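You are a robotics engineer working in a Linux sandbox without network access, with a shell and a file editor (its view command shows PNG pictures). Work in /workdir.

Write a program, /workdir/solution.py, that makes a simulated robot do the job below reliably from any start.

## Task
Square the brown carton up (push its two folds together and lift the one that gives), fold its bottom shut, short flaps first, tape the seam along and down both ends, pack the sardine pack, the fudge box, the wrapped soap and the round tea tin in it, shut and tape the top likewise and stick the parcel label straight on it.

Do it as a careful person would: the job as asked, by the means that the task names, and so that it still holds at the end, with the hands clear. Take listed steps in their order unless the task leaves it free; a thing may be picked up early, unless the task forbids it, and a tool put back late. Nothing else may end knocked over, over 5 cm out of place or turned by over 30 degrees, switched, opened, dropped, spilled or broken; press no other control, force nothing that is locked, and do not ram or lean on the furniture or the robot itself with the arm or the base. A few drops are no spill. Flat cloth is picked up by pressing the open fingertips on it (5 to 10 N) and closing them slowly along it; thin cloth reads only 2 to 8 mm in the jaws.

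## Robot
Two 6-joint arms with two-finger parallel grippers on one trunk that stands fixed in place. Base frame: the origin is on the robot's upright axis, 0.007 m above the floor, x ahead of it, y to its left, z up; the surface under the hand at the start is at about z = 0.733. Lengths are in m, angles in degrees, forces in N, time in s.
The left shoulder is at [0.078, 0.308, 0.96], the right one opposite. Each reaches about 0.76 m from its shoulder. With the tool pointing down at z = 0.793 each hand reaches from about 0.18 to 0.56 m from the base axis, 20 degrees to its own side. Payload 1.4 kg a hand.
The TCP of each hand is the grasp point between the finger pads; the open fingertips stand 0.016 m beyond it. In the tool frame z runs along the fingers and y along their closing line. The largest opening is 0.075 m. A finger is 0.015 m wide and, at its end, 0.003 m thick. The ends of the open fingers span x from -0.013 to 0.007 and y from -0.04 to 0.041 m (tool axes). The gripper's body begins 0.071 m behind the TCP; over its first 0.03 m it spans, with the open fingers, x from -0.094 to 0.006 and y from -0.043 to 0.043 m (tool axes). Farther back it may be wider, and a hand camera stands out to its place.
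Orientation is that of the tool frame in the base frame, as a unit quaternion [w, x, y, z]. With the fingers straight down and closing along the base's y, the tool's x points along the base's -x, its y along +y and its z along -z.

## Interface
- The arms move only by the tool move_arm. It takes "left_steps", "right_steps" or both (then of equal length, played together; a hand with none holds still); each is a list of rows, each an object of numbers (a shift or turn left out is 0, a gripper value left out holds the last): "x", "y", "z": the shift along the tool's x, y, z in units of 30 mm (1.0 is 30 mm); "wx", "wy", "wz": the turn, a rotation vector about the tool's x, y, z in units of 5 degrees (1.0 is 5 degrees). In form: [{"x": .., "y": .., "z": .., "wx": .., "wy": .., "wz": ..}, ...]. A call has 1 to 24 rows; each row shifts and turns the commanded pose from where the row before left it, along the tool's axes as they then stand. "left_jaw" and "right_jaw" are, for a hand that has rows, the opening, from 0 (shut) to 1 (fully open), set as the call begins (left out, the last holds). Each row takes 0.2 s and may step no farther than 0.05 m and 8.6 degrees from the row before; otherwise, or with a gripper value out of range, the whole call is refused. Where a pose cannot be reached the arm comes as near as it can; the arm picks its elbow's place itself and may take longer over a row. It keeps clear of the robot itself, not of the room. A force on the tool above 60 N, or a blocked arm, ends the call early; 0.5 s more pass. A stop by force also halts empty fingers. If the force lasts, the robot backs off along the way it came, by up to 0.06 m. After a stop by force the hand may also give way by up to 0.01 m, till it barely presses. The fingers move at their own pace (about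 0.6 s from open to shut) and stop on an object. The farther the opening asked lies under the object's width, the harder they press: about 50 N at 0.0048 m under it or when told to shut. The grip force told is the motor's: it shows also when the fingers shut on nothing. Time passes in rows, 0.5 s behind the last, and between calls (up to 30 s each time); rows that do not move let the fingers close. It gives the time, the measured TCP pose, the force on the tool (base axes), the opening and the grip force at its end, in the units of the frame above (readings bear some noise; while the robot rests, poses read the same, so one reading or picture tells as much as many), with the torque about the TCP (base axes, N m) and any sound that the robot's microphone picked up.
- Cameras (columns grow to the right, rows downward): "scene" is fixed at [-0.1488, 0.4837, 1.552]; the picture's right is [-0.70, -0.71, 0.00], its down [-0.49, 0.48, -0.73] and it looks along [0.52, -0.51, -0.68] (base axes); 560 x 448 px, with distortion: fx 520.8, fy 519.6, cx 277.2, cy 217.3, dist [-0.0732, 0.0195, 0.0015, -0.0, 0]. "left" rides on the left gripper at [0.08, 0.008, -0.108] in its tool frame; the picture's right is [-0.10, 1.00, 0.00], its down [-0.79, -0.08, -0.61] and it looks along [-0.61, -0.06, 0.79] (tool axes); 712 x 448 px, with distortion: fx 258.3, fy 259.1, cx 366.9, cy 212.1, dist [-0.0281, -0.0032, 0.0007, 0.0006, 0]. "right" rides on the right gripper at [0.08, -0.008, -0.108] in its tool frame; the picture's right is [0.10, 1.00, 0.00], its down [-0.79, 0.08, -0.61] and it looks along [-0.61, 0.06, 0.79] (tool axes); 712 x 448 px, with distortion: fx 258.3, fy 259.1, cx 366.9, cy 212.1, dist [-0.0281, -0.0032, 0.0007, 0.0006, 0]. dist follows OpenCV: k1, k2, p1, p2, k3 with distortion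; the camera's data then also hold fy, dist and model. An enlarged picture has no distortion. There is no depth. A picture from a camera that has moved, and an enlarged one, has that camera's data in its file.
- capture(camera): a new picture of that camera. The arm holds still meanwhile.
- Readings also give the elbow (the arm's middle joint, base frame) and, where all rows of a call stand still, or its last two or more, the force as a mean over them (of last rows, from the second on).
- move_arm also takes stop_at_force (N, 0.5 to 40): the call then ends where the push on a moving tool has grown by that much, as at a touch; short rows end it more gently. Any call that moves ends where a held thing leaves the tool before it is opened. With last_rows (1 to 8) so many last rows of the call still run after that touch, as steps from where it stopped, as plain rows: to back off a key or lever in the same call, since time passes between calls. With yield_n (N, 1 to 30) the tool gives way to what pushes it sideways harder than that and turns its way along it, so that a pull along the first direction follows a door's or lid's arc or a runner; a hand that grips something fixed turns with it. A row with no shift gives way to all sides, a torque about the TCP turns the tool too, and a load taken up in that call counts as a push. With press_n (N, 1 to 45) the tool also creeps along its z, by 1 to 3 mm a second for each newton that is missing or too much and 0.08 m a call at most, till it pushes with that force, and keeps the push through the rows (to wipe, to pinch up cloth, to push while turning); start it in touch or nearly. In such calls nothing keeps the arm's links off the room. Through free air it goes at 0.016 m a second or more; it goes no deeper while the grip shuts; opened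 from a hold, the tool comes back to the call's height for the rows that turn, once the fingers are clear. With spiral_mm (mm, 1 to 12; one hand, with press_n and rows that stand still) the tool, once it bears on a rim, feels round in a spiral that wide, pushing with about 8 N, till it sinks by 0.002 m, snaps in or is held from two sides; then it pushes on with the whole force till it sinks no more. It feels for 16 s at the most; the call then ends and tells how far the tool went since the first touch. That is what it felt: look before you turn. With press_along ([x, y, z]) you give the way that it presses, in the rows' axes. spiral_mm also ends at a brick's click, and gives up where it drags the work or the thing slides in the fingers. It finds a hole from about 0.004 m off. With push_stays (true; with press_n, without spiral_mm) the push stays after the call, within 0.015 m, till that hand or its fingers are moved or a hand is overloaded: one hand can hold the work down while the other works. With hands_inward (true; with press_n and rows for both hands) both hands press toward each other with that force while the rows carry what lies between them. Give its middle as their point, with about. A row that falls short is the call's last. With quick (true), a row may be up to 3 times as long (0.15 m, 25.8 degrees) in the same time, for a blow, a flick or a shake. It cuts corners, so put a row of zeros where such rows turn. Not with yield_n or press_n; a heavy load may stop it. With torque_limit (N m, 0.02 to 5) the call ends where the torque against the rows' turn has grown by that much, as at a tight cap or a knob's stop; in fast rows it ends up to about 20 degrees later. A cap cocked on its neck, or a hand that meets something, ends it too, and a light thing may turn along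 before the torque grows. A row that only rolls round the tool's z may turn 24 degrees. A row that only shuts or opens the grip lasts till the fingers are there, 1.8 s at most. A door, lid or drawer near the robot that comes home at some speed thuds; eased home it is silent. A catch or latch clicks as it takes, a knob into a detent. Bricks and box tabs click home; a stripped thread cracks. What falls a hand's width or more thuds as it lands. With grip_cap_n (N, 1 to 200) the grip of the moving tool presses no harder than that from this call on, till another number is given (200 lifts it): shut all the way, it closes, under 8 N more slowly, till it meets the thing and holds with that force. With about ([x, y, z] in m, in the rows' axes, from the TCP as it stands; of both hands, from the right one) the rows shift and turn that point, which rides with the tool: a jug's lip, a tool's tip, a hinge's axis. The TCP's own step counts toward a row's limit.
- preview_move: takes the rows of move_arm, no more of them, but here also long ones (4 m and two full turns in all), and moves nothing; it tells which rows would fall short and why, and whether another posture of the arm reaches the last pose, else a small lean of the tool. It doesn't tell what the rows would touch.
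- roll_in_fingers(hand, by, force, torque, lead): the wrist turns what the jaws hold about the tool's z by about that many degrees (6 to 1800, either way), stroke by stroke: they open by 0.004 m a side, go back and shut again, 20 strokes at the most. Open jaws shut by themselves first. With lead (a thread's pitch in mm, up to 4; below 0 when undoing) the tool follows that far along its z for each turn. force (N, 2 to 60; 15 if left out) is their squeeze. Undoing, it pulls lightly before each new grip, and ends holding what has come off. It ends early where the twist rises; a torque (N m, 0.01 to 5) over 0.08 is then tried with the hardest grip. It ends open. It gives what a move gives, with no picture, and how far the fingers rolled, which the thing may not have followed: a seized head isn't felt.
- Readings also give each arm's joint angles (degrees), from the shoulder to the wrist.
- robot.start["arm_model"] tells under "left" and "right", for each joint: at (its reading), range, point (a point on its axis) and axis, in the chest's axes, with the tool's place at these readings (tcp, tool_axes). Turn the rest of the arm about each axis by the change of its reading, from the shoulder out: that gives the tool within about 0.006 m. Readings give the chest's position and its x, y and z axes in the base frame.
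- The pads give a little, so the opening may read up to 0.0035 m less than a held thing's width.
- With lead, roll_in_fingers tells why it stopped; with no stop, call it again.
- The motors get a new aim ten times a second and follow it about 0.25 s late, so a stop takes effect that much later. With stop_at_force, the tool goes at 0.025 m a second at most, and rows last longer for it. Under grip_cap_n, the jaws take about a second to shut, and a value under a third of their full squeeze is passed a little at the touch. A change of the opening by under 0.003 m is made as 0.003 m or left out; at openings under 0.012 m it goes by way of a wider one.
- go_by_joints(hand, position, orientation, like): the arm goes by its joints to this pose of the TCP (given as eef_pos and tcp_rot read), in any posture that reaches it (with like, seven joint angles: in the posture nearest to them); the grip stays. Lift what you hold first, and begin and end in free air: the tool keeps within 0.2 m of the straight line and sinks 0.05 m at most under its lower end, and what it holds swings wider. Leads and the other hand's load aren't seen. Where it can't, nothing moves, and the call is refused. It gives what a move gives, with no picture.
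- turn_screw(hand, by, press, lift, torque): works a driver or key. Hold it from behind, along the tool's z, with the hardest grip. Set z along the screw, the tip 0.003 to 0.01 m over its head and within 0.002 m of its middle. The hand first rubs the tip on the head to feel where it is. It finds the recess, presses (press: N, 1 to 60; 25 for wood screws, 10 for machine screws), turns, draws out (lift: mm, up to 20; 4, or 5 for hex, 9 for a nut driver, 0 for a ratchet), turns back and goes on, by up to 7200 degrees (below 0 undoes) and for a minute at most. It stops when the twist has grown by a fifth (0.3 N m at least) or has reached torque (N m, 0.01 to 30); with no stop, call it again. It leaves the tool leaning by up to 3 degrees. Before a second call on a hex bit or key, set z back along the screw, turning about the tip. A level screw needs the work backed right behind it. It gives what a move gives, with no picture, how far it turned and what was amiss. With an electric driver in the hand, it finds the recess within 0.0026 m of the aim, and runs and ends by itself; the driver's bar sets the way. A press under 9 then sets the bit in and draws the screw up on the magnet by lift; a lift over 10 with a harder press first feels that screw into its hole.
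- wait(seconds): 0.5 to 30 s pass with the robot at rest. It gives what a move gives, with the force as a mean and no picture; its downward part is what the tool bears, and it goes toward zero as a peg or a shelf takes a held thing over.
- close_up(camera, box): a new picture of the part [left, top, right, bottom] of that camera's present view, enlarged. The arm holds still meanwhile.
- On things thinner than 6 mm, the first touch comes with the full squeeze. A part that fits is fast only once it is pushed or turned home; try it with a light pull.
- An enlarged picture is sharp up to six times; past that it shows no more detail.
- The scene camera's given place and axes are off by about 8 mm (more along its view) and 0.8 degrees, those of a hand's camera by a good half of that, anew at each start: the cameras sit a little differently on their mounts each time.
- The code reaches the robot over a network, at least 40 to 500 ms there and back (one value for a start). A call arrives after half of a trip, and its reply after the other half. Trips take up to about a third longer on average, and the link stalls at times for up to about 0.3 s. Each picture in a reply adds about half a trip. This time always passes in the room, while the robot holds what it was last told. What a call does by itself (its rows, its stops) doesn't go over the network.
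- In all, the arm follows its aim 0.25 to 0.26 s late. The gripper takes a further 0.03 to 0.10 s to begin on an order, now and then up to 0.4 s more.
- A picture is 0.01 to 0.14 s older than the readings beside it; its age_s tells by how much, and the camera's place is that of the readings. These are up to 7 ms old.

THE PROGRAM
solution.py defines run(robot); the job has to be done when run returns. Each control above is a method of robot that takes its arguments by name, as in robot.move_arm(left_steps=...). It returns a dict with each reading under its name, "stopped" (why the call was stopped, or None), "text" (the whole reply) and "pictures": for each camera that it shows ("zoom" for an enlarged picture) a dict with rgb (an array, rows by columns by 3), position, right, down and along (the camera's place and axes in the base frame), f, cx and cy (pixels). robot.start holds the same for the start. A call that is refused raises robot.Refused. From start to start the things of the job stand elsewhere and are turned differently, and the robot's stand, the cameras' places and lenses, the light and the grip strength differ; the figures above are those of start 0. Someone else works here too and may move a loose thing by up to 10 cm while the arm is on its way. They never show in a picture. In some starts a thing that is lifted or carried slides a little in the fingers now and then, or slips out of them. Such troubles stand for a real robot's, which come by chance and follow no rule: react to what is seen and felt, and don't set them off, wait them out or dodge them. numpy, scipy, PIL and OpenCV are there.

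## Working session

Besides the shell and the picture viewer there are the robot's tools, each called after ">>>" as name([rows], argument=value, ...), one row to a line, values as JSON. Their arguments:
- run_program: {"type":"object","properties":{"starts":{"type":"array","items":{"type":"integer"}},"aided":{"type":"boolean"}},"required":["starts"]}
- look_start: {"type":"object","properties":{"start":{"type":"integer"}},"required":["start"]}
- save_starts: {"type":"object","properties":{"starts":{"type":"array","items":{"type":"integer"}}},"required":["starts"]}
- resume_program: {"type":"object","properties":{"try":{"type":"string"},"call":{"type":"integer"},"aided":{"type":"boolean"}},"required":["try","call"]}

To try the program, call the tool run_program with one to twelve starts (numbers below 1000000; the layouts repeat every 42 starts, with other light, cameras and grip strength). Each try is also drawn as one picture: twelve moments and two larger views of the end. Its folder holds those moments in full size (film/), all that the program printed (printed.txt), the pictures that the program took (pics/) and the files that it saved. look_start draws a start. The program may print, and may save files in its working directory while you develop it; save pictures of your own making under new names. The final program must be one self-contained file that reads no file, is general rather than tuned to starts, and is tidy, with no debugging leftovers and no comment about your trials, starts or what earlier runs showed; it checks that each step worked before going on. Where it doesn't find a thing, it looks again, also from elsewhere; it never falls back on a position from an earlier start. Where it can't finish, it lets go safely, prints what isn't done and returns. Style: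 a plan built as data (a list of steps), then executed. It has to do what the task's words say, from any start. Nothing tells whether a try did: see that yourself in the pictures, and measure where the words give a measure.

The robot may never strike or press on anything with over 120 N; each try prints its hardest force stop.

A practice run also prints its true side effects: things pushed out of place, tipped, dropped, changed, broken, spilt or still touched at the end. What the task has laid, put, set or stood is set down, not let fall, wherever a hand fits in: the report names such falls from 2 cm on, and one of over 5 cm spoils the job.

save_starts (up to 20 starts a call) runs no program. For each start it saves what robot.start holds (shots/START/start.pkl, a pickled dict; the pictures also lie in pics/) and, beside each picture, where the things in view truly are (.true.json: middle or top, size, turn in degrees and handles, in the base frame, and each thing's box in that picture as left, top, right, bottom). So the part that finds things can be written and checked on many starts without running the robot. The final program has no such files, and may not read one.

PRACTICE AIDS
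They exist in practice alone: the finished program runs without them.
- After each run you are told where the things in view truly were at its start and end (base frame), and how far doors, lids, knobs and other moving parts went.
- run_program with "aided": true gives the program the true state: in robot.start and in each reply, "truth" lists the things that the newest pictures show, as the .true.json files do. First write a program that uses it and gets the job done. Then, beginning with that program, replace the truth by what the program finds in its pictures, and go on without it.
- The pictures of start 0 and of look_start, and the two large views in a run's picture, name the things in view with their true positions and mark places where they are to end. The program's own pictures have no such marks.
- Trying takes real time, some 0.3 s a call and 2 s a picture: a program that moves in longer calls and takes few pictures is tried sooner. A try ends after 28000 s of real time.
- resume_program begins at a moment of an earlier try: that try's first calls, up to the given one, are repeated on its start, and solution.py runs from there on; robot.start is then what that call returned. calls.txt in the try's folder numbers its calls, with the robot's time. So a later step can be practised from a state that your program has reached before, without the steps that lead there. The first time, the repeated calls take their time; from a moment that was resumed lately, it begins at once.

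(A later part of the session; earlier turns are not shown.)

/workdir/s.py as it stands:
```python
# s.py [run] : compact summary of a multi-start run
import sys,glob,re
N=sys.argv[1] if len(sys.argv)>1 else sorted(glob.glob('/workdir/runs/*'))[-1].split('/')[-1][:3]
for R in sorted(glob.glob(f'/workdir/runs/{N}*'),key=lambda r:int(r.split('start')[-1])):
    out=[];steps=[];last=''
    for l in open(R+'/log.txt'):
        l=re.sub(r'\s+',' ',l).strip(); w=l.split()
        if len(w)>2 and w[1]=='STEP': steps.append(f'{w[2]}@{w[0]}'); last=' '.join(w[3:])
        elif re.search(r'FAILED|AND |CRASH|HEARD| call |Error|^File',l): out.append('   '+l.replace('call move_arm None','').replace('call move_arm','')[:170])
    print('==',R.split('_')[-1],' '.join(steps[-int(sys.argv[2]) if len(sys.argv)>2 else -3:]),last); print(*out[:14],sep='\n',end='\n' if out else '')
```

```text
truly, at the end (base frame, m): brown carton middle [0.473, -0.141, 0.8], turned -52.0 degrees; parcel label middle [0.41, -0.195, 0.852], turned -142.0 degrees; brown carton back top flap middle [0.375, -0.226, 0.85], turned to 90.1 degrees (shut 90.0, open 0.0); brown carton back wall middle [0.341, -0.253, 0.8], turned to 92.3 degrees (shut 90.0, open 0.0); brown carton right top flap middle [0.454, -0.26, 0.846], turned to 89.9 degrees (shut 90.0, open 0.0); brown carton left top flap middle [0.36, -0.134, 0.846], turned to 89.9 degrees (shut 90.0, open 0.0); brown carton left wall middle [0.332, -0.101, 0.8], turned to 87.7 degrees (shut 90.0, open 0.0); brown carton front top flap middle [0.439, -0.168, 0.85], turned to 90.2 degrees (shut 90.0, open 0.0); brown carton right wall middle [0.482, -0.293, 0.8], turned to 87.7 degrees (shut 90.0, open 0.0); brown carton back bottom flap middle [0.375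, -0.226, 0.749], turned to 90.0 degrees (shut 90.0, open 0.0); label feeder middle [0.528, 0.263, 0.785], turned -97.0 degrees; blue tape gun middle [0.526, -0.471, 0.776], turned 14.0 degrees
truly, parts that move: brown carton left bottom flap turns from 90 (shut) to 0 (open) degrees: 0 at the start, 0 to 141.7 on the way, 89.7 at the end; brown carton front bottom flap turns from 90 (shut) to 0 (open) degrees: 0 at the start, 0 to 90.3 on the way, 90 at the end; brown carton left wall turns from 90 (shut) to 0 (open) degrees: 2 at the start, 2 to 135 on the way, 87.7 at the end; brown carton back bottom flap turns from 90 (shut) to 0 (open) degrees: 0 at the start, -17 to 90.3 on the way, 90 at the end; brown carton back wall turns from 90 (shut) to 0 (open) degrees: 178 at the start, 45 to 178 on the way, 92.3 at the end; brown carton right bottom flap turns from 90 (shut) to 0 (open) degrees: -0 at the start, -2 to 128.8 on the way, 89.7 at the end; brown carton left top flap turns from 90 (shut) to 0 (open) degrees: 0 at the start, -1.4 to 122.7 on the way, 89.9 at the end; brown carton front top flap turns from 90 (shut) to 0 (open) degrees: 0 at the start, -6.1 to 90.3 on the way, 90.2 at the end
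Could not tape the bottom: stopped in row 6 (right hand): the held thing left the tool; the commanded pose is now the measured one.
Could not tape the top: stopped in row 7 (right hand): the held thing left the tool; the commanded pose is now the measured one.

start 15: the program ran to its end; ended at 513 s after 307 calls; force stops 0; side effects: none; picture: runs/095_start15/film.png
truly, at the start (base frame, m): brown carton middle [0.541, -0.143, 0.742], turned -87.0 degrees; sardine pack middle [0.305, 0.254, 0.753], turned 162.0 degrees; brown carton inside top [0.496, -0.146, 0.828], turned -87.0 degrees; fudge box middle [0.329, 0.008, 0.758], turned 166.0 degrees; wrapped soap middle [0.419, 0.175, 0.753], turned -177.0 degrees; round tea tin middle [0.524, 0.046, 0.761], turned -48.0 degrees; parcel label middle [0.548, 0.189, 0.815], turned -80.0 degrees; brown carton left bottom flap middle [0.449, -0.114, 0.749], turned to 0.0 degrees (shut 90.0, open 0.0); brown carton front bottom flap middle [0.447, -0.149, 0.742], turned to 0.0 degrees (shut 90.0, open 0.0); brown carton back bottom flap middle [0.457, -0.318, 0.751], turned to 0.0 degrees (shut 90.0, open 0.0); brown carton left wall middle [0.539, -0.108, 0.749], turned to 2.0 degrees (shut 90.0, open 0.0); brown carton right bottom flap middle [0.463, -0.353, 0.745], turned to -0.0 degrees (shut 90.0, open 0.0); brown carton back wall middle [0.551, -0.313, 0.751], turned to 178.0 degrees (shut 90.0, open 0.0); brown carton left top flap middle [0.628, -0.103, 0.749], turned to 0.0 degrees (shut 90.0, open 0.0); brown carton right wall middle [0.553, -0.348, 0.745], turned to 2.0 degrees (shut 90.0, open 0.0); brown carton front top flap middle [0.634, -0.138, 0.742], turned to 0.0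 degrees (shut 90.0, open 0.0)
truly, at the end (base frame, m): brown carton middle [0.374, -0.206, 0.876], turned -56.0 degrees; sardine pack middle [0.305, 0.254, 0.753], turned 162.0 degrees; fudge box middle [0.329, 0.008, 0.758], turned 166.0 degrees; wrapped soap middle [0.419, 0.175, 0.753], turned -177.0 degrees; round tea tin middle [0.278, 0.096, 0.761], turned -80.0 degrees; parcel label middle [0.548, 0.189, 0.815], turned -80.0 degrees; brown carton front bottom flap middle [0.374, -0.206, 0.97], turned to -0.0 degrees (shut 90.0, open 0.0); brown carton right bottom flap middle [0.527, -0.305, 0.966], turned to -0.0 degrees (shut 90.0, open 0.0); brown carton left bottom flap middle [0.394, -0.101, 0.966], turned to 0.0 degrees (shut 90.0, open 0.0); brown carton back bottom flap middle [0.551, -0.198, 0.97], turned to -5.6 degrees (shut 90.0, open 0.0); brown carton right wall middle [0.527, -0.305, 0.876], turned to 57.8 degrees (shut 90.0, open 0.0); brown carton left wall middle [0.394, -0.101, 0.876], turned to 57.8 degrees (shut 90.0, open 0.0); brown carton back wall middle [0.547, -0.2, 0.876], turned to 122.2 degrees (shut 90.0, open 0.0); brown carton front top flap middle [0.375, -0.206, 0.783], turned to 1.3 degrees (shut 90.0, open 0.0); brown carton right top flap middle [0.527, -0.305, 0.786], turned to -0.0 degrees (shut 90.0, open 0.0); brown carton left top flap middle [0.394, -0.101, 0.786], turned to 0.0 degrees (shut 90.0, open 0.0)
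truly, parts that move: brown carton left bottom flap turns from 90 (shut) to 0 (open) degrees: 0 at the start, 0 to 0 on the way, 0 at the end; brown carton front bottom flap turns from 90 (shut) to 0 (open) degrees: 0 at the start, 0 to 0 on the way, -0 at the end; brown carton back bottom flap turns from 90 (shut) to 0 (open) degrees: 0 at the start, -16.9 to 0.1 on the way, -5.6 at the end; brown carton left wall turns from 90 (shut) to 0 (open) degrees: 2 at the start, 2 to 104.8 on the way, 57.8 at the end; brown carton right bottom flap turns from 90 (shut) to 0 (open) degrees: -0 at the start, -0 to -0 on the way, -0 at the end; brown carton back wall turns from 90 (shut) to 0 (open) degrees: 178 at the start, 75.2 to 178 on the way, 122.2 at the end; brown carton left top flap turns from 90 (shut) to 0 (open) degrees: 0 at the start, 0 to 0 on the way, 0 at the end; brown carton right wall turns from 90 (shut) to 0 (open) degrees: 2 at the start, 2 to 104.8 on the way, 57.8 at the end
Could not square the carton: a pose was out of reach.
  And a pose was out of reach.
Could not square the carton: a pose was out of reach.
  And a pose was out of reach.
Could not square the carton: a pose was out of reach.
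  And a pose was out of reach.
Could not square the carton: a pose was out of reach.
  And a pose was out of reach.

start 16: the program ran to its end; ended at 2190 s after 1466 calls; force stops 0; side effects: none; picture: runs/095_start16/film.png
truly, at the start (base frame, m): brown carton middle [0.51, -0.19, 0.737], turned -122.0 degrees; sardine pack middle [0.457, 0.212, 0.749], turned 99.0 degrees; brown carton inside top [0.472, -0.166, 0.823], turned -122.0 degrees; fudge box middle [0.393, 0.086, 0.754], turned 1.0 degrees; wrapped soap middle [0.565, 0.269, 0.749], turned -67.0 degrees; round tea tin middle [0.524, 0.028, 0.754], turned 166.0 degrees; parcel label middle [0.653, 0.109, 0.81], turned -82.0 degrees; brown carton back bottom flap middle [0.341, -0.285, 0.746], turned to 0.0 degrees (shut 90.0, open 0.0); brown carton right bottom flap middle [0.325, -0.317, 0.74], turned to -0.0 degrees (shut 90.0, open 0.0); brown carton front bottom flap middle [0.43, -0.14, 0.737], turned to 0.0 degrees (shut 90.0, open 0.0); brown carton left bottom flap middle [0.451, -0.113, 0.744], turned to 0.0 degrees (shut 90.0, open 0.0); brown carton back wall middle [0.42, -0.334, 0.746], turned to 178.0 degrees (shut 90.0, open 0.0); brown carton left wall middle [0.528, -0.16, 0.744], turned to 2.0 degrees (shut 90.0, open 0.0); brown carton back top flap middle [0.5, -0.383, 0.746], turned to 0.0 degrees (shut 90.0, open 0.0); brown carton front top flap middle [0.589, -0.239, 0.737], turned to 0.0 degrees (shut 90.0, open 0.0); brown carton left top flap middle [0.605, -0.207, 0.744], turned to 0.0 degrees (shut 90.0, open 0.0)
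truly, at the end (base frame, m): brown carton middle [0.492, -0.148, 0.787], turned -52.0 degrees; fudge box middle [0.423, -0.124, 0.761], turned -53.0 degrees; parcel label middle [0.426, -0.21, 0.84], turned -143.0 degrees; brown carton back top flap middle [0.389, -0.228, 0.838], turned to 90.2 degrees (shut 90.0, open 0.0); brown carton back wall middle [0.355, -0.254, 0.787], turned to 90.3 degrees (shut 90.0, open 0.0); brown carton right top flap middle [0.471, -0.263, 0.834], turned to 89.9 degrees (shut 90.0, open 0.0); brown carton left wall middle [0.349, -0.104, 0.787], turned to 89.7 degrees (shut 90.0, open 0.0); brown carton left top flap middle [0.376, -0.139, 0.834], turned to 89.9 degrees (shut 90.0, open 0.0); brown carton right wall middle [0.497, -0.298, 0.787], turned to 89.7 degrees (shut 90.0, open 0.0); brown carton front top flap middle [0.458, -0.174, 0.838], turned to 90.2 degrees (shut 90.0, open 0.0); blue tape gun middle [0.433, -0.64, 0.764], turned -7.0 degrees
truly, parts that move: brown carton back bottom flap turns from 90 (shut) to 0 (open) degrees: 0 at the start, -9.2 to 90.3 on the way, 90 at the end; brown carton right bottom flap turns from 90 (shut) to 0 (open) degrees: -0 at the start, -1.6 to 130.1 on the way, 89.7 at the end; brown carton front bottom flap turns from 90 (shut) to 0 (open) degrees: 0 at the start, 0 to 90.3 on the way, 90 at the end; brown carton left bottom flap turns from 90 (shut) to 0 (open) degrees: 0 at the start, 0 to 143.8 on the way, 89.7 at the end; brown carton back wall turns from 90 (shut) to 0 (open) degrees: 178 at the start, 45 to 178 on the way, 90.3 at the end; brown carton left wall turns from 90 (shut) to 0 (open) degrees: 2 at the start, 2 to 135 on the way, 89.7 at the end; brown carton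 back top flap turns from 90 (shut) to 0 (open) degrees: 0 at the start, -0.5 to 90.3 on the way, 90.2 at the end; brown carton front top flap turns from 90 (shut) to 0 (open) degrees: 0 at the start, -2.2 to 90.3 on the way, 90.2 at the end

start 17: the program ran to its end; ended at 1525 s after 848 calls; force stops 0; side effects: none; picture: runs/095_start17/film.png
truly, at the start (base frame, m): brown carton middle [0.374, -0.282, 0.748], turned -93.0 degrees; sardine pack middle [0.284, 0.11, 0.761], turned 50.0 degrees; brown carton inside top [0.329, -0.279, 0.835], turned -93.0 degrees; fudge box middle [0.351, 0.004, 0.765], turned 3.0 degrees; wrapped soap middle [0.3, 0.233, 0.76], turned -102.0 degrees; round tea tin middle [0.386, 0.088, 0.767], turned 100.0 degrees; parcel label middle [0.51, 0.041, 0.822], turned -92.0 degrees; brown carton left bottom flap middle [0.286, -0.242, 0.755], turned to 0.0 degrees (shut 90.0, open 0.0); brown carton left wall middle [0.376, -0.246, 0.755], turned to 2.0 degrees (shut 90.0, open 0.0); brown carton front bottom flap middle [0.28, -0.276, 0.748], turned to 0.0 degrees (shut 90.0, open 0.0); brown carton left top flap middle [0.466, -0.251, 0.755], turned to 0.0 degrees (shut 90.0, open 0.0); brown carton front top flap middle [0.468, -0.287, 0.748], turned to 0.0 degrees (shut 90.0, open 0.0); brown carton back bottom flap middle [0.271, -0.446, 0.758], turned to 0.0 degrees (shut 90.0, open 0.0); brown carton back wall middle [0.365, -0.451, 0.758], turned to 178.0 degrees (shut 90.0, open 0.0); brown carton right bottom flap middle [0.273, -0.481, 0.751], turned to -0.0 degrees (shut 90.0, open 0.0); brown carton back top flap middle [0.458, -0.456, 0.758], turned to 0.0 degrees (shut 90.0, open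 0.0)
truly, at the end (base frame, m): brown carton middle [0.49, -0.159, 0.799], turned -62.0 degrees; sardine pack middle [0.472, -0.21, 0.768], turned -61.0 degrees; fudge box middle [0.394, -0.193, 0.784], turned 120.0 degrees; wrapped soap middle [0.291, 0.205, 0.76], turned -102.0 degrees; round tea tin middle [0.386, 0.088, 0.767], turned 100.0 degrees; parcel label middle [0.51, 0.041, 0.822], turned -92.0 degrees; brown carton back top flap middle [0.338, -0.241, 0.893], turned to 1.0 degrees (shut 90.0, open 0.0); brown carton left top flap middle [0.355, -0.093, 0.889], turned to 0.6 degrees (shut 90.0, open 0.0); brown carton right top flap middle [0.472, -0.307, 0.889], turned to -0.0 degrees (shut 90.0, open 0.0); brown carton back wall middle [0.337, -0.241, 0.799], turned to 90.0 degrees (shut 90.0, open 0.0); label feeder middle [0.536, 0.04, 0.784], turned -92.0 degrees; brown carton front top flap middle [0.49, -0.159, 0.893], turned to 0.3 degrees (shut 90.0, open 0.0); brown carton right wall middle [0.471, -0.307, 0.799], turned to 90.0 degrees (shut 90.0, open 0.0); brown carton left wall middle [0.355, -0.093, 0.799], turned to 90.0 degrees (shut 90.0, open 0.0); brown carton right bottom flap middle [0.451, -0.269, 0.752], turned to 89.8 degrees (shut 90.0, open 0.0); brown carton left bottom flap middle [0.376, -0.131, 0.752], turned to 89.8 degrees (shut 90.0, open 0.0)
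truly, parts that move: brown carton left bottom flap turns from 90 (shut) to 0 (open) degrees: 0 at the start, -1.1 to 131.1 on the way, 89.8 at the end; brown carton left wall turns from 90 (shut) to 0 (open) degrees: 2 at the start, 2 to 135 on the way, 90 at the end; brown carton front bottom flap turns from 90 (shut) to 0 (open) degrees: 0 at the start, -2.3 to 90.3 on the way, 90.1 at the end; brown carton left top flap turns from 90 (shut) to 0 (open) degrees: 0 at the start, 0 to 0.9 on the way, 0.6 at the end; brown carton front top flap turns from 90 (shut) to 0 (open) degrees: 0 at the start, -0.2 to 2.1 on the way, 0.3 at the end; brown carton back bottom flap turns from 90 (shut) to 0 (open) degrees: 0 at the start, -15.1 to 90.3 on the way, 90.1 at the end; brown carton back wall turns from 90 (shut) to 0 (open) degrees: 178 at the start, 45 to 178 on the way, 90 at the end; brown carton right bottom flap turns from 90 (shut) to 0 (open) degrees: -0 at the start, -0.4 to 131 on the way, 89.8 at the end
Could not pack the wrapped soap: stopped in row 7 (right hand): the held thing left the tool; the commanded pose is now the measured one.
Could not pack the wrapped soap: a pose was out of reach.
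Could not pack the wrapped soap: a pose was out of reach.
Could not pack the wrapped soap: a pose was out of reach.

start 18: the program did not end by itself; ended at 99 s after 47 calls; force stops 0; side effects: none; picture: runs/095_start18/film.png
truly, at the start (base frame, m): brown carton middle [0.338, -0.18, 0.751], turned -62.0 degrees; sardine pack middle [0.231, 0.266, 0.763], turned -86.0 degrees; brown carton inside top [0.298, -0.201, 0.838], turned -62.0 degrees; fudge box middle [0.352, 0.163, 0.766], turned -98.0 degrees; wrapped soap middle [0.227, -0.002, 0.764], turned 105.0 degrees; round tea tin middle [0.312, 0.02, 0.768], turned 176.0 degrees; parcel label middle [0.485, 0.069, 0.824], turned -88.0 degrees; brown carton left wall middle [0.322, -0.149, 0.758], turned to 2.0 degrees (shut 90.0, open 0.0); brown carton left bottom flap middle [0.242, -0.191, 0.758], turned to 0.0 degrees (shut 90.0, open 0.0); brown carton front bottom flap middle [0.255, -0.224, 0.751], turned to 0.0 degrees (shut 90.0, open 0.0); brown carton left top flap middle [0.401, -0.107, 0.758], turned to 0.0 degrees (shut 90.0, open 0.0); brown carton front top flap middle [0.421, -0.137, 0.751], turned to 0.0 degrees (shut 90.0, open 0.0); brown carton back wall middle [0.417, -0.331, 0.761], turned to 178.0 degrees (shut 90.0, open 0.0); brown carton back bottom flap middle [0.333, -0.374, 0.761], turned to 0.0 degrees (shut 90.0, open 0.0); brown carton back top flap middle [0.5, -0.287, 0.761], turned to 0.0 degrees (shut 90.0, open 0.0); brown carton right bottom flap middle [0.353, -0.404, 0.754], turned to -0.0 degrees (shut 90.0, open 0.0)
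truly, at the end (base frame, m): brown carton middle [0.338, -0.18, 0.751], turned -62.0 degrees; sardine pack middle [0.231, 0.266, 0.763], turned -86.0 degrees; brown carton inside top [0.298, -0.201, 0.838], turned -62.0 degrees; fudge box middle [0.352, 0.163, 0.766], turned -98.0 degrees; wrapped soap middle [0.227, -0.002, 0.764], turned 105.0 degrees; round tea tin middle [0.312, 0.02, 0.768], turned 176.0 degrees; parcel label middle [0.485, 0.069, 0.824], turned -88.0 degrees; brown carton back bottom flap middle [0.333, -0.374, 0.761], turned to 0.0 degrees (shut 90.0, open 0.0); brown carton right bottom flap middle [0.353, -0.404, 0.754], turned to -0.0 degrees (shut 90.0, open 0.0); brown carton back wall middle [0.417, -0.331, 0.761], turned to 178.0 degrees (shut 90.0, open 0.0); brown carton front bottom flap middle [0.255, -0.224, 0.751], turned to 0.0 degrees (shut 90.0, open 0.0); brown carton right wall middle [0.433, -0.362, 0.754], turned to 2.0 degrees (shut 90.0, open 0.0); brown carton left bottom flap middle [0.242, -0.191, 0.758], turned to 0.0 degrees (shut 90.0, open 0.0); brown carton left wall middle [0.322, -0.149, 0.758], turned to 2.0 degrees (shut 90.0, open 0.0); brown carton back top flap middle [0.5, -0.287, 0.761], turned to 0.0 degrees (shut 90.0, open 0.0); label feeder middle [0.511, 0.07, 0.787], turned -88.0 degrees
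truly, parts that move: brown carton left wall turns from 90 (shut) to 0 (open) degrees: 2 at the start, 2 to 2 on the way, 2 at the end; brown carton left bottom flap turns from 90 (shut) to 0 (open) degrees: 0 at the start, 0 to 0 on the way, 0 at the end; brown carton front bottom flap turns from 90 (shut) to 0 (open) degrees: 0 at the start, 0 to 0 on the way, 0 at the end; brown carton left top flap turns from 90 (shut) to 0 (open) degrees: 0 at the start, 0 to 0 on the way, 0 at the end; brown carton front top flap turns from 90 (shut) to 0 (open) degrees: 0 at the start, 0 to 0 on the way, 0 at the end; brown carton back wall turns from 90 (shut) to 0 (open) degrees: 178 at the start, 178 to 178 on the way, 178 at the end; brown carton back bottom flap turns from 90 (shut) to 0 (open) degrees: 0 at the start, 0 to 0 on the way, 0 at the end; brown carton back top flap turns from 90 (shut) to 0 (open) degrees: 0 at the start, 0 to 0 on the way, 0 at the end

start 19: the program ran to its end; ended at 2722 s after 1697 calls; force stops 0; side effects: none; picture: runs/095_start19/film.png
truly, at the start (base frame, m): brown carton middle [0.421, -0.144, 0.744], turned -109.0 degrees; sardine pack middle [0.398, 0.217, 0.756], turned -123.0 degrees; brown carton inside top [0.378, -0.13, 0.83], turned -109.0 degrees; fudge box middle [0.281, 0.132, 0.76], turned 77.0 degrees; wrapped soap middle [0.554, 0.258, 0.755], turned 10.0 degrees; round tea tin middle [0.378, 0.089, 0.76], turned 163.0 degrees; parcel label middle [0.5, 0.105, 0.817], turned -89.0 degrees; brown carton left bottom flap middle [0.347, -0.082, 0.751], turned to 0.0 degrees (shut 90.0, open 0.0); brown carton front bottom flap middle [0.332, -0.114, 0.744], turned to 0.0 degrees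 (shut 90.0, open 0.0); brown carton left wall middle [0.432, -0.111, 0.751], turned to 2.0 degrees (shut 90.0, open 0.0); label feeder middle [0.526, 0.106, 0.779], turned -89.0 degrees; brown carton back bottom flap middle [0.277, -0.275, 0.754], turned to 0.0 degrees (shut 90.0, open 0.0); brown carton left top flap middle [0.517, -0.14, 0.751], turned to 0.0 degrees (shut 90.0, open 0.0); brown carton back wall middle [0.366, -0.305, 0.754], turned to 178.0 degrees (shut 90.0, open 0.0); brown carton front top flap middle [0.51, -0.175, 0.744], turned to 0.0 degrees (shut 90.0, open 0.0); brown carton right bottom flap middle [0.27, -0.31, 0.747], turned to -0.0 degrees (shut 90.0, open 0.0)
truly, at the end (base frame, m): brown carton middle [0.48, -0.149, 0.794], turned -52.0 degrees; parcel label middle [0.415, -0.197, 0.847], turned -142.0 degrees; brown carton back top flap middle [0.377, -0.23, 0.845], turned to 90.1 degrees (shut 90.0, open 0.0); brown carton back wall middle [0.343, -0.256, 0.794], turned to 90.3 degrees (shut 90.0, open 0.0); brown carton right top flap middle [0.459, -0.265, 0.841], turned to 89.9 degrees (shut 90.0, open 0.0); brown carton left top flap middle [0.363, -0.14, 0.841], turned to 89.9 degrees (shut 90.0, open 0.0); brown carton left wall middle [0.336, -0.106, 0.794], turned to 89.7 degrees (shut 90.0, open 0.0); brown carton right wall middle [0.486, -0.299, 0.794], turned to 89.7 degrees (shut 90.0, open 0.0); brown carton front top flap middle [0.445, -0.176, 0.845], turned to 90.2 degrees (shut 90.0, open 0.0); label feeder middle [0.526, 0.106, 0.779], turned -89.0 degrees; blue tape gun middle [0.415, -0.609, 0.771], turned -10.0 degrees
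truly, parts that move: brown carton left bottom flap turns from 90 (shut) to 0 (open) degrees: 0 at the start, -1.1 to 141.1 on the way, 89.7 at the end; brown carton front bottom flap turns from 90 (shut) to 0 (open) degrees: 0 at the start, -2.4 to 90.3 on the way, 90 at the end; brown carton left wall turns from 90 (shut) to 0 (open) degrees: 2 at the start, 2 to 135 on the way, 89.7 at the end; brown carton back bottom flap turns from 90 (shut) to 0 (open) degrees: 0 at the start, -16.7 to 90.3 on the way, 90 at the end; brown carton left top flap turns from 90 (shut) to 0 (open) degrees: 0 at the start, -1 to 121.2 on the way, 89.9 at the end; brown carton back wall turns from 90 (shut) to 0 (open) degrees: 178 at the start, 45 to 178 on the way, 90.3 at the end; brown carton front top flap turns from 90 (shut) to 0 (open) degrees: 0 at the start, -1.3 to 90.3 on the way, 90.2 at the end; brown carton right bottom flap turns from 90 (shut) to 0 (open) degrees: -0 at the start, -1.8 to 129.9 on the way, 89.7 at the end
Could not tape the top: the tape did not stick all along.
Could not tape the top: the tape gun's roller left its way.

start 1: the program ran to its end; ended at 3262 s after 1638 calls; force stops 0; side effects: none; picture: runs/095_start1/film.png
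truly, at the start (base frame, m): brown carton middle [0.404, -0.28, 0.744], turned -116.0 degrees; sardine pack middle [0.44, 0.077, 0.756], turned -23.0 degrees; brown carton inside top [0.364, -0.26, 0.83], turned -116.0 degrees; fudge box middle [0.346, 0.187, 0.761], turned 84.0 degrees; wrapped soap middle [0.427, -0.027, 0.756], turned -56.0 degrees; round tea tin middle [0.299, -0.038, 0.761], turned 50.0 degrees; parcel label middle [0.562, 0.005, 0.817], turned -112.0 degrees; brown carton left bottom flap middle [0.339, -0.208, 0.751], turned to 0.0 degrees (shut 90.0, open 0.0); brown carton front bottom flap middle [0.32, -0.238, 0.744], turned to 0.0 degrees (shut 90.0, open 0.0); brown carton left wall middle [0.42, -0.248, 0.751], turned to 2.0 degrees (shut 90.0, open 0.0); brown carton left top flap middle [0.5, -0.288, 0.751], turned to 0.0 degrees (shut 90.0, open 0.0); brown carton back bottom flap middle [0.245, -0.391, 0.754], turned to 0.0 degrees (shut 90.0, open 0.0); brown carton front top flap middle [0.488, -0.321, 0.744], turned to 0.0 degrees (shut 90.0, open 0.0); brown carton back wall middle [0.329, -0.432, 0.754], turned to 178.0 degrees (shut 90.0, open 0.0); brown carton back top flap middle [0.413, -0.474, 0.754], turned to 0.0 degrees (shut 90.0, open 0.0); label feeder middle [0.586, -0.005, 0.779], turned -112.0 degrees
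truly, at the end (base frame, m): brown carton middle [0.478, -0.16, 0.794], turned -49.0 degrees; parcel label middle [0.415, -0.221, 0.847], turned -140.0 degrees; brown carton back top flap middle [0.381, -0.247, 0.845], turned to 90.1 degrees (shut 90.0, open 0.0); brown carton back wall middle [0.348, -0.275, 0.794], turned to 90.5 degrees (shut 90.0, open 0.0); brown carton right top flap middle [0.465, -0.277, 0.841], turned to 89.9 degrees (shut 90.0, open 0.0); brown carton left top flap middle [0.361, -0.158, 0.841], turned to 89.9 degrees (shut 90.0, open 0.0); brown carton left wall middle [0.333, -0.126, 0.794], turned to 89.5 degrees (shut 90.0, open 0.0); brown carton right wall middle [0.493, -0.309, 0.794], turned to 89.5 degrees (shut 90.0, open 0.0); brown carton front top flap middle [0.445, -0.188, 0.845], turned to 90.1 degrees (shut 90.0, open 0.0); blue tape gun middle [0.285, -0.655, 0.771], turned 10.0 degrees; label feeder middle [0.586, -0.005, 0.779], turned -112.0 degrees
truly, parts that move: brown carton left bottom flap turns from 90 (shut) to 0 (open) degrees: 0 at the start, -0.3 to 132 on the way, 89.7 at the end; brown carton front bottom flap turns from 90 (shut) to 0 (open) degrees: 0 at the start, -1.1 to 90.3 on the way, 90 at the end; brown carton left wall turns from 90 (shut) to 0 (open) degrees: 2 at the start, 2 to 134.7 on the way, 89.5 at the end; brown carton left top flap turns from 90 (shut) to 0 (open) degrees: 0 at the start, -0.1 to 123 on the way, 89.9 at the end; brown carton back bottom flap turns from 90 (shut) to 0 (open) degrees: 0 at the start, -7.7 to 90.3 on the way, 90 at the end; brown carton front top flap turns from 90 (shut) to 0 (open) degrees: 0 at the start, -1 to 90.3 on the way, 90.1 at the end;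 brown carton back wall turns from 90 (shut) to 0 (open) degrees: 178 at the start, 45.3 to 178 on the way, 90.5 at the end; brown carton back top flap turns from 90 (shut) to 0 (open) degrees: 0 at the start, -0.5 to 90.3 on the way, 90.1 at the end
Could not tape the top: the tape gun's roller left its way.
Could not tape the top: the tape gun's roller left its way.
```

```bash
cd /workdir; python3 s.py 095 1 | cut -c1-175
```

```text
== start1 25@1636 press_label | sim 3252 wall 3786 cpu 171
   1112 FAILED tape the tape gun's roller left its way (tape:168 lay_tape:131 roll:124)
   1281 FAILED tape the tape gun's roller left its way (tape:168 lay_tape:131 roll:124)
== start3 8@1018 set_for_taping | sim 1688 wall 2085 cpu 201
   567 FAILED fold_long the long flaps sprang back too far (fold_long:235)
   671 FAILED set_for_taping the carton is not where it was put (set_for_taping:107 set_handy:76 shift:69)
   799 FAILED tape the tape gun's roller left its way (tape:168 lay_tape:131 roll:124)
   933 FAILED tape the tape gun's roller left its way (tape:159 lay_tape:131 roll:124)
   998 FAILED tape the tape gun's roller left its way (tape:159 lay_tape:136 roll:124)
   1134 FAILED tape the tape gun's roller left its way (tape:168 lay_tape:131 roll:124)
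== start4 25@1435 press_label | sim 2192 wall 2412 cpu 175
   1034 FAILED set_for_taping the carton is not where it was put (set_for_taping:107 set_handy:76 shift:69)
   1079 FAILED set_for_taping the carton is not where it was put (set_for_taping:107 set_handy:76 shift:69)
   1138  stopped in row 6 (right hand): the held thing left the tool; the commanded pose is now the measured one ()
   1138 FAILED tape stopped in row 6 (right hand): the held thing left the tool; the commanded pose is now the measured one (tape:145 take_gun:53 take:121 move:180 play:158)
== start10 8@751 set_for_taping | sim 1049 wall 1231 cpu 137
   128  stopped in row 6 (left hand): the held thing left the tool; the commanded pose is now the measured one ()
   128 FAILED lay_handy stopped in row 6 (left hand): the held thing left the tool; the commanded pose is now the measured one (lay_handy:176 make_room:180 shift_aside:170 t
   193 FAILED open_up a fingertip met something above the table (open_up:350 break_open:209 seat_tips:190 feel_table:99)
   270  stopped in row 3 (right hand): the held thing left the tool; the commanded pose is now the measured one ()
   524 FAILED fold_long the long flaps sprang back too far (fold_long:235)
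   588 FAILED fold_long the long flaps sprang back too far (fold_long:235)
   639 FAILED set_for_taping the left hand was held up (set_for_taping:107 set_handy:76 shift:66 clamp_through:41 creep:185 move:180 play:167)
   731  stopped in row 5 (right hand): the held thing left the tool; the commanded pose is now the measured one ()
   731 FAILED tape stopped in row 5 (right hand): the held thing left the tool; the commanded pose is now the measured one (tape:149 come_to:182 go:172 play:158)
   883 FAILED tape the tape did not stick all along (tape:174)
== start11 20@1684 set_for_taping | sim 2557 wall 3262 cpu 200
   545 FAILED tape the tape gun's roller left its way (tape:168 lay_tape:131 roll:124)
   604 FAILED tape the tape gun's roller left its way (tape:159 lay_tape:131 roll:124)
   972 FAILED pack the fudge box did not get down to its place (pack:92 put:143)
   1297  (the right forearm leant on something, up to 5 N)
   1298  (the right forearm leant on something, up to 7 N)
   1299  (the right forearm leant on something, up to 8 N)
   1300  (the right forearm leant on something, up to 8 N)
   1508  (right hand out of reach, approached as far as the arm can: row 3 (row 3: the arm would meet the other arm; short by 0.004 m and 1.0 degrees))
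   1509 FAILED tape a pose was out of reach (tape:168 lay_tape:131 roll:119 creep:185 move:180 play:163)
   1623 FAILED tape the tape gun's roller left its way (tape:168 lay_tape:131 roll:124)
   1789 FAILED tape the tape gun's roller left its way (tape:168 lay_tape:131 roll:124)
   1858 FAILED set_for_taping the carton is not where it was put (set_for_taping:107 set_handy:76 shift:69)
== start13 8@1179 set_for_taping | sim 1997 wall 2457 cpu 147
   147  stopped in row 1 (right hand): the held thing left the tool; the commanded pose is now the measured one ()
   238 FAILED square the carton did not stay square (square:401)
   641 FAILED tape the right hand was held up (tape:168 lay_tape:131 roll:119 creep:185 move:180 play:167)
   852 FAILED tape the tape gun's roller left its way (tape:168 lay_tape:131 roll:124)
   1093 FAILED tape the tape gun's roller left its way (tape:168 lay_tape:131 roll:124)
   1334 FAILED tape the tape gun's roller left its way (tape:168 lay_tape:131 roll:124)
== start14 25@1480 press_label | sim 2540 wall 2882 cpu 165
   428  stopped in row 6 (right hand): the held thing left the tool; the commanded pose is now the measured one ()
   428 FAILED tape stopped in row 6 (right hand): the held thing left the tool; the commanded pose is now the measured one (tape:149 come_to:182 go:172 play:158)
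   1145  stopped in row 7 (right hand): the held thing left the tool; the commanded pose is now the measured one ()
   1145 FAILED tape stopped in row 7 (right hand): the held thing left the tool; the commanded pose is now the measured one (tape:145 take_gun:53 take:121 move:180 play:158)
== start15 3@276 open_up | sim 440 wall 620 cpu 64
   181  (left hand out of reach, approached as far as the arm can: row 1 (row 1: the arm would meet the other arm; short by 0.018 m and 2.0 degrees))
   183 FAILED square a pose was out of reach (square:393 pinch:286 come_to:183 creep:185 move:180 play:163)
   190  (left hand out of reach, approached as far as the arm can: row 1 (row 1: the arm would meet the other arm; short by 0.025 m and 1.0 degrees))
   191 AND a pose was out of reach
   216  (left hand out of reach, approached as far as the arm can: row 1 (row 1: the arm would meet the other arm; short by 0.011 m and 1.0 degrees))
   218 FAILED square a pose was out of reach (square:393 pinch:286 come_to:183 creep:185 move:180 play:163)
   225  (left hand out of reach, approached as far as the arm can: row 1 (row 1: the arm would meet the other arm; short by 0.02 m and 2.0 degrees))
   226 AND a pose was out of reach
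   251  (left hand out of reach, approached as far as the arm can: row 1 (row 1: the arm would meet the other arm; short by 0.016 m and 2.0 degrees))
   253 FAILED square a pose was out of reach (square:393 pinch:286 come_to:183 creep:185 move:180 play:163)
   260  (left hand out of reach, approached as far as the arm can: row 1 (row 1: the arm would meet the other arm; short by 0.02 m and 2.0 degrees))
   261 AND a pose was out of reach
   286  (left hand out of reach, approached as far as the arm can: row 1 (row 1: the arm would meet the other arm; short by 0.022 m and 2.0 degrees))
   288 FAILED square a pose was out of reach (square:393 pinch:286 come_to:183 creep:185 move:180 play:163)
== start16 25@1464 press_label | sim 2183 wall 2639 cpu 133
   164  stopped in row 1 (right hand): the held thing left the tool; the commanded pose is now the measured one ()
== start17 13@718 pack | sim 1294 wall 1542 cpu 88
   741  stopped in row 7 (right hand): the held thing left the tool; the commanded pose is now the measured one ()
   741 FAILED pack stopped in row 7 (right hand): the held thing left the tool; the commanded pose is now the measured one (pack:83 take:121 move:180 play:158)
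   771  (left hand out of reach, approached as far as the arm can: row 22 (row 22: the arm would meet the robot's body; short by 0.004 m and 5.0 degrees))
   772 FAILED pack a pose was out of reach (pack:83 take:103 make_way:114 lookout:202 go:172 play:163)
   801  (left hand out of reach, approached as far as the arm can: row 22 (row 22: the arm would meet the robot's body; short by 0.003 m and 5.0 degrees))
   802 FAILED pack a pose was out of reach (pack:83 take:103 make_way:114 lookout:202 go:172 play:163)
   831  (left hand out of reach, approached as far as the arm can: row 22 (row 22: the arm would meet the robot's body; short by 0.003 m and 4.0 degrees))
   832 FAILED pack a pose was out of reach (pack:83 take:103 make_way:114 lookout:202 go:172 play:163)
== start18  
== start19 25@1695 press_label | sim 2715 wall 3511 cpu 176
   1276 FAILED tape the tape did not stick all along (tape:174)
   1376 FAILED tape the tape gun's roller left its way (tape:168 lay_tape:136 roll:124)
```

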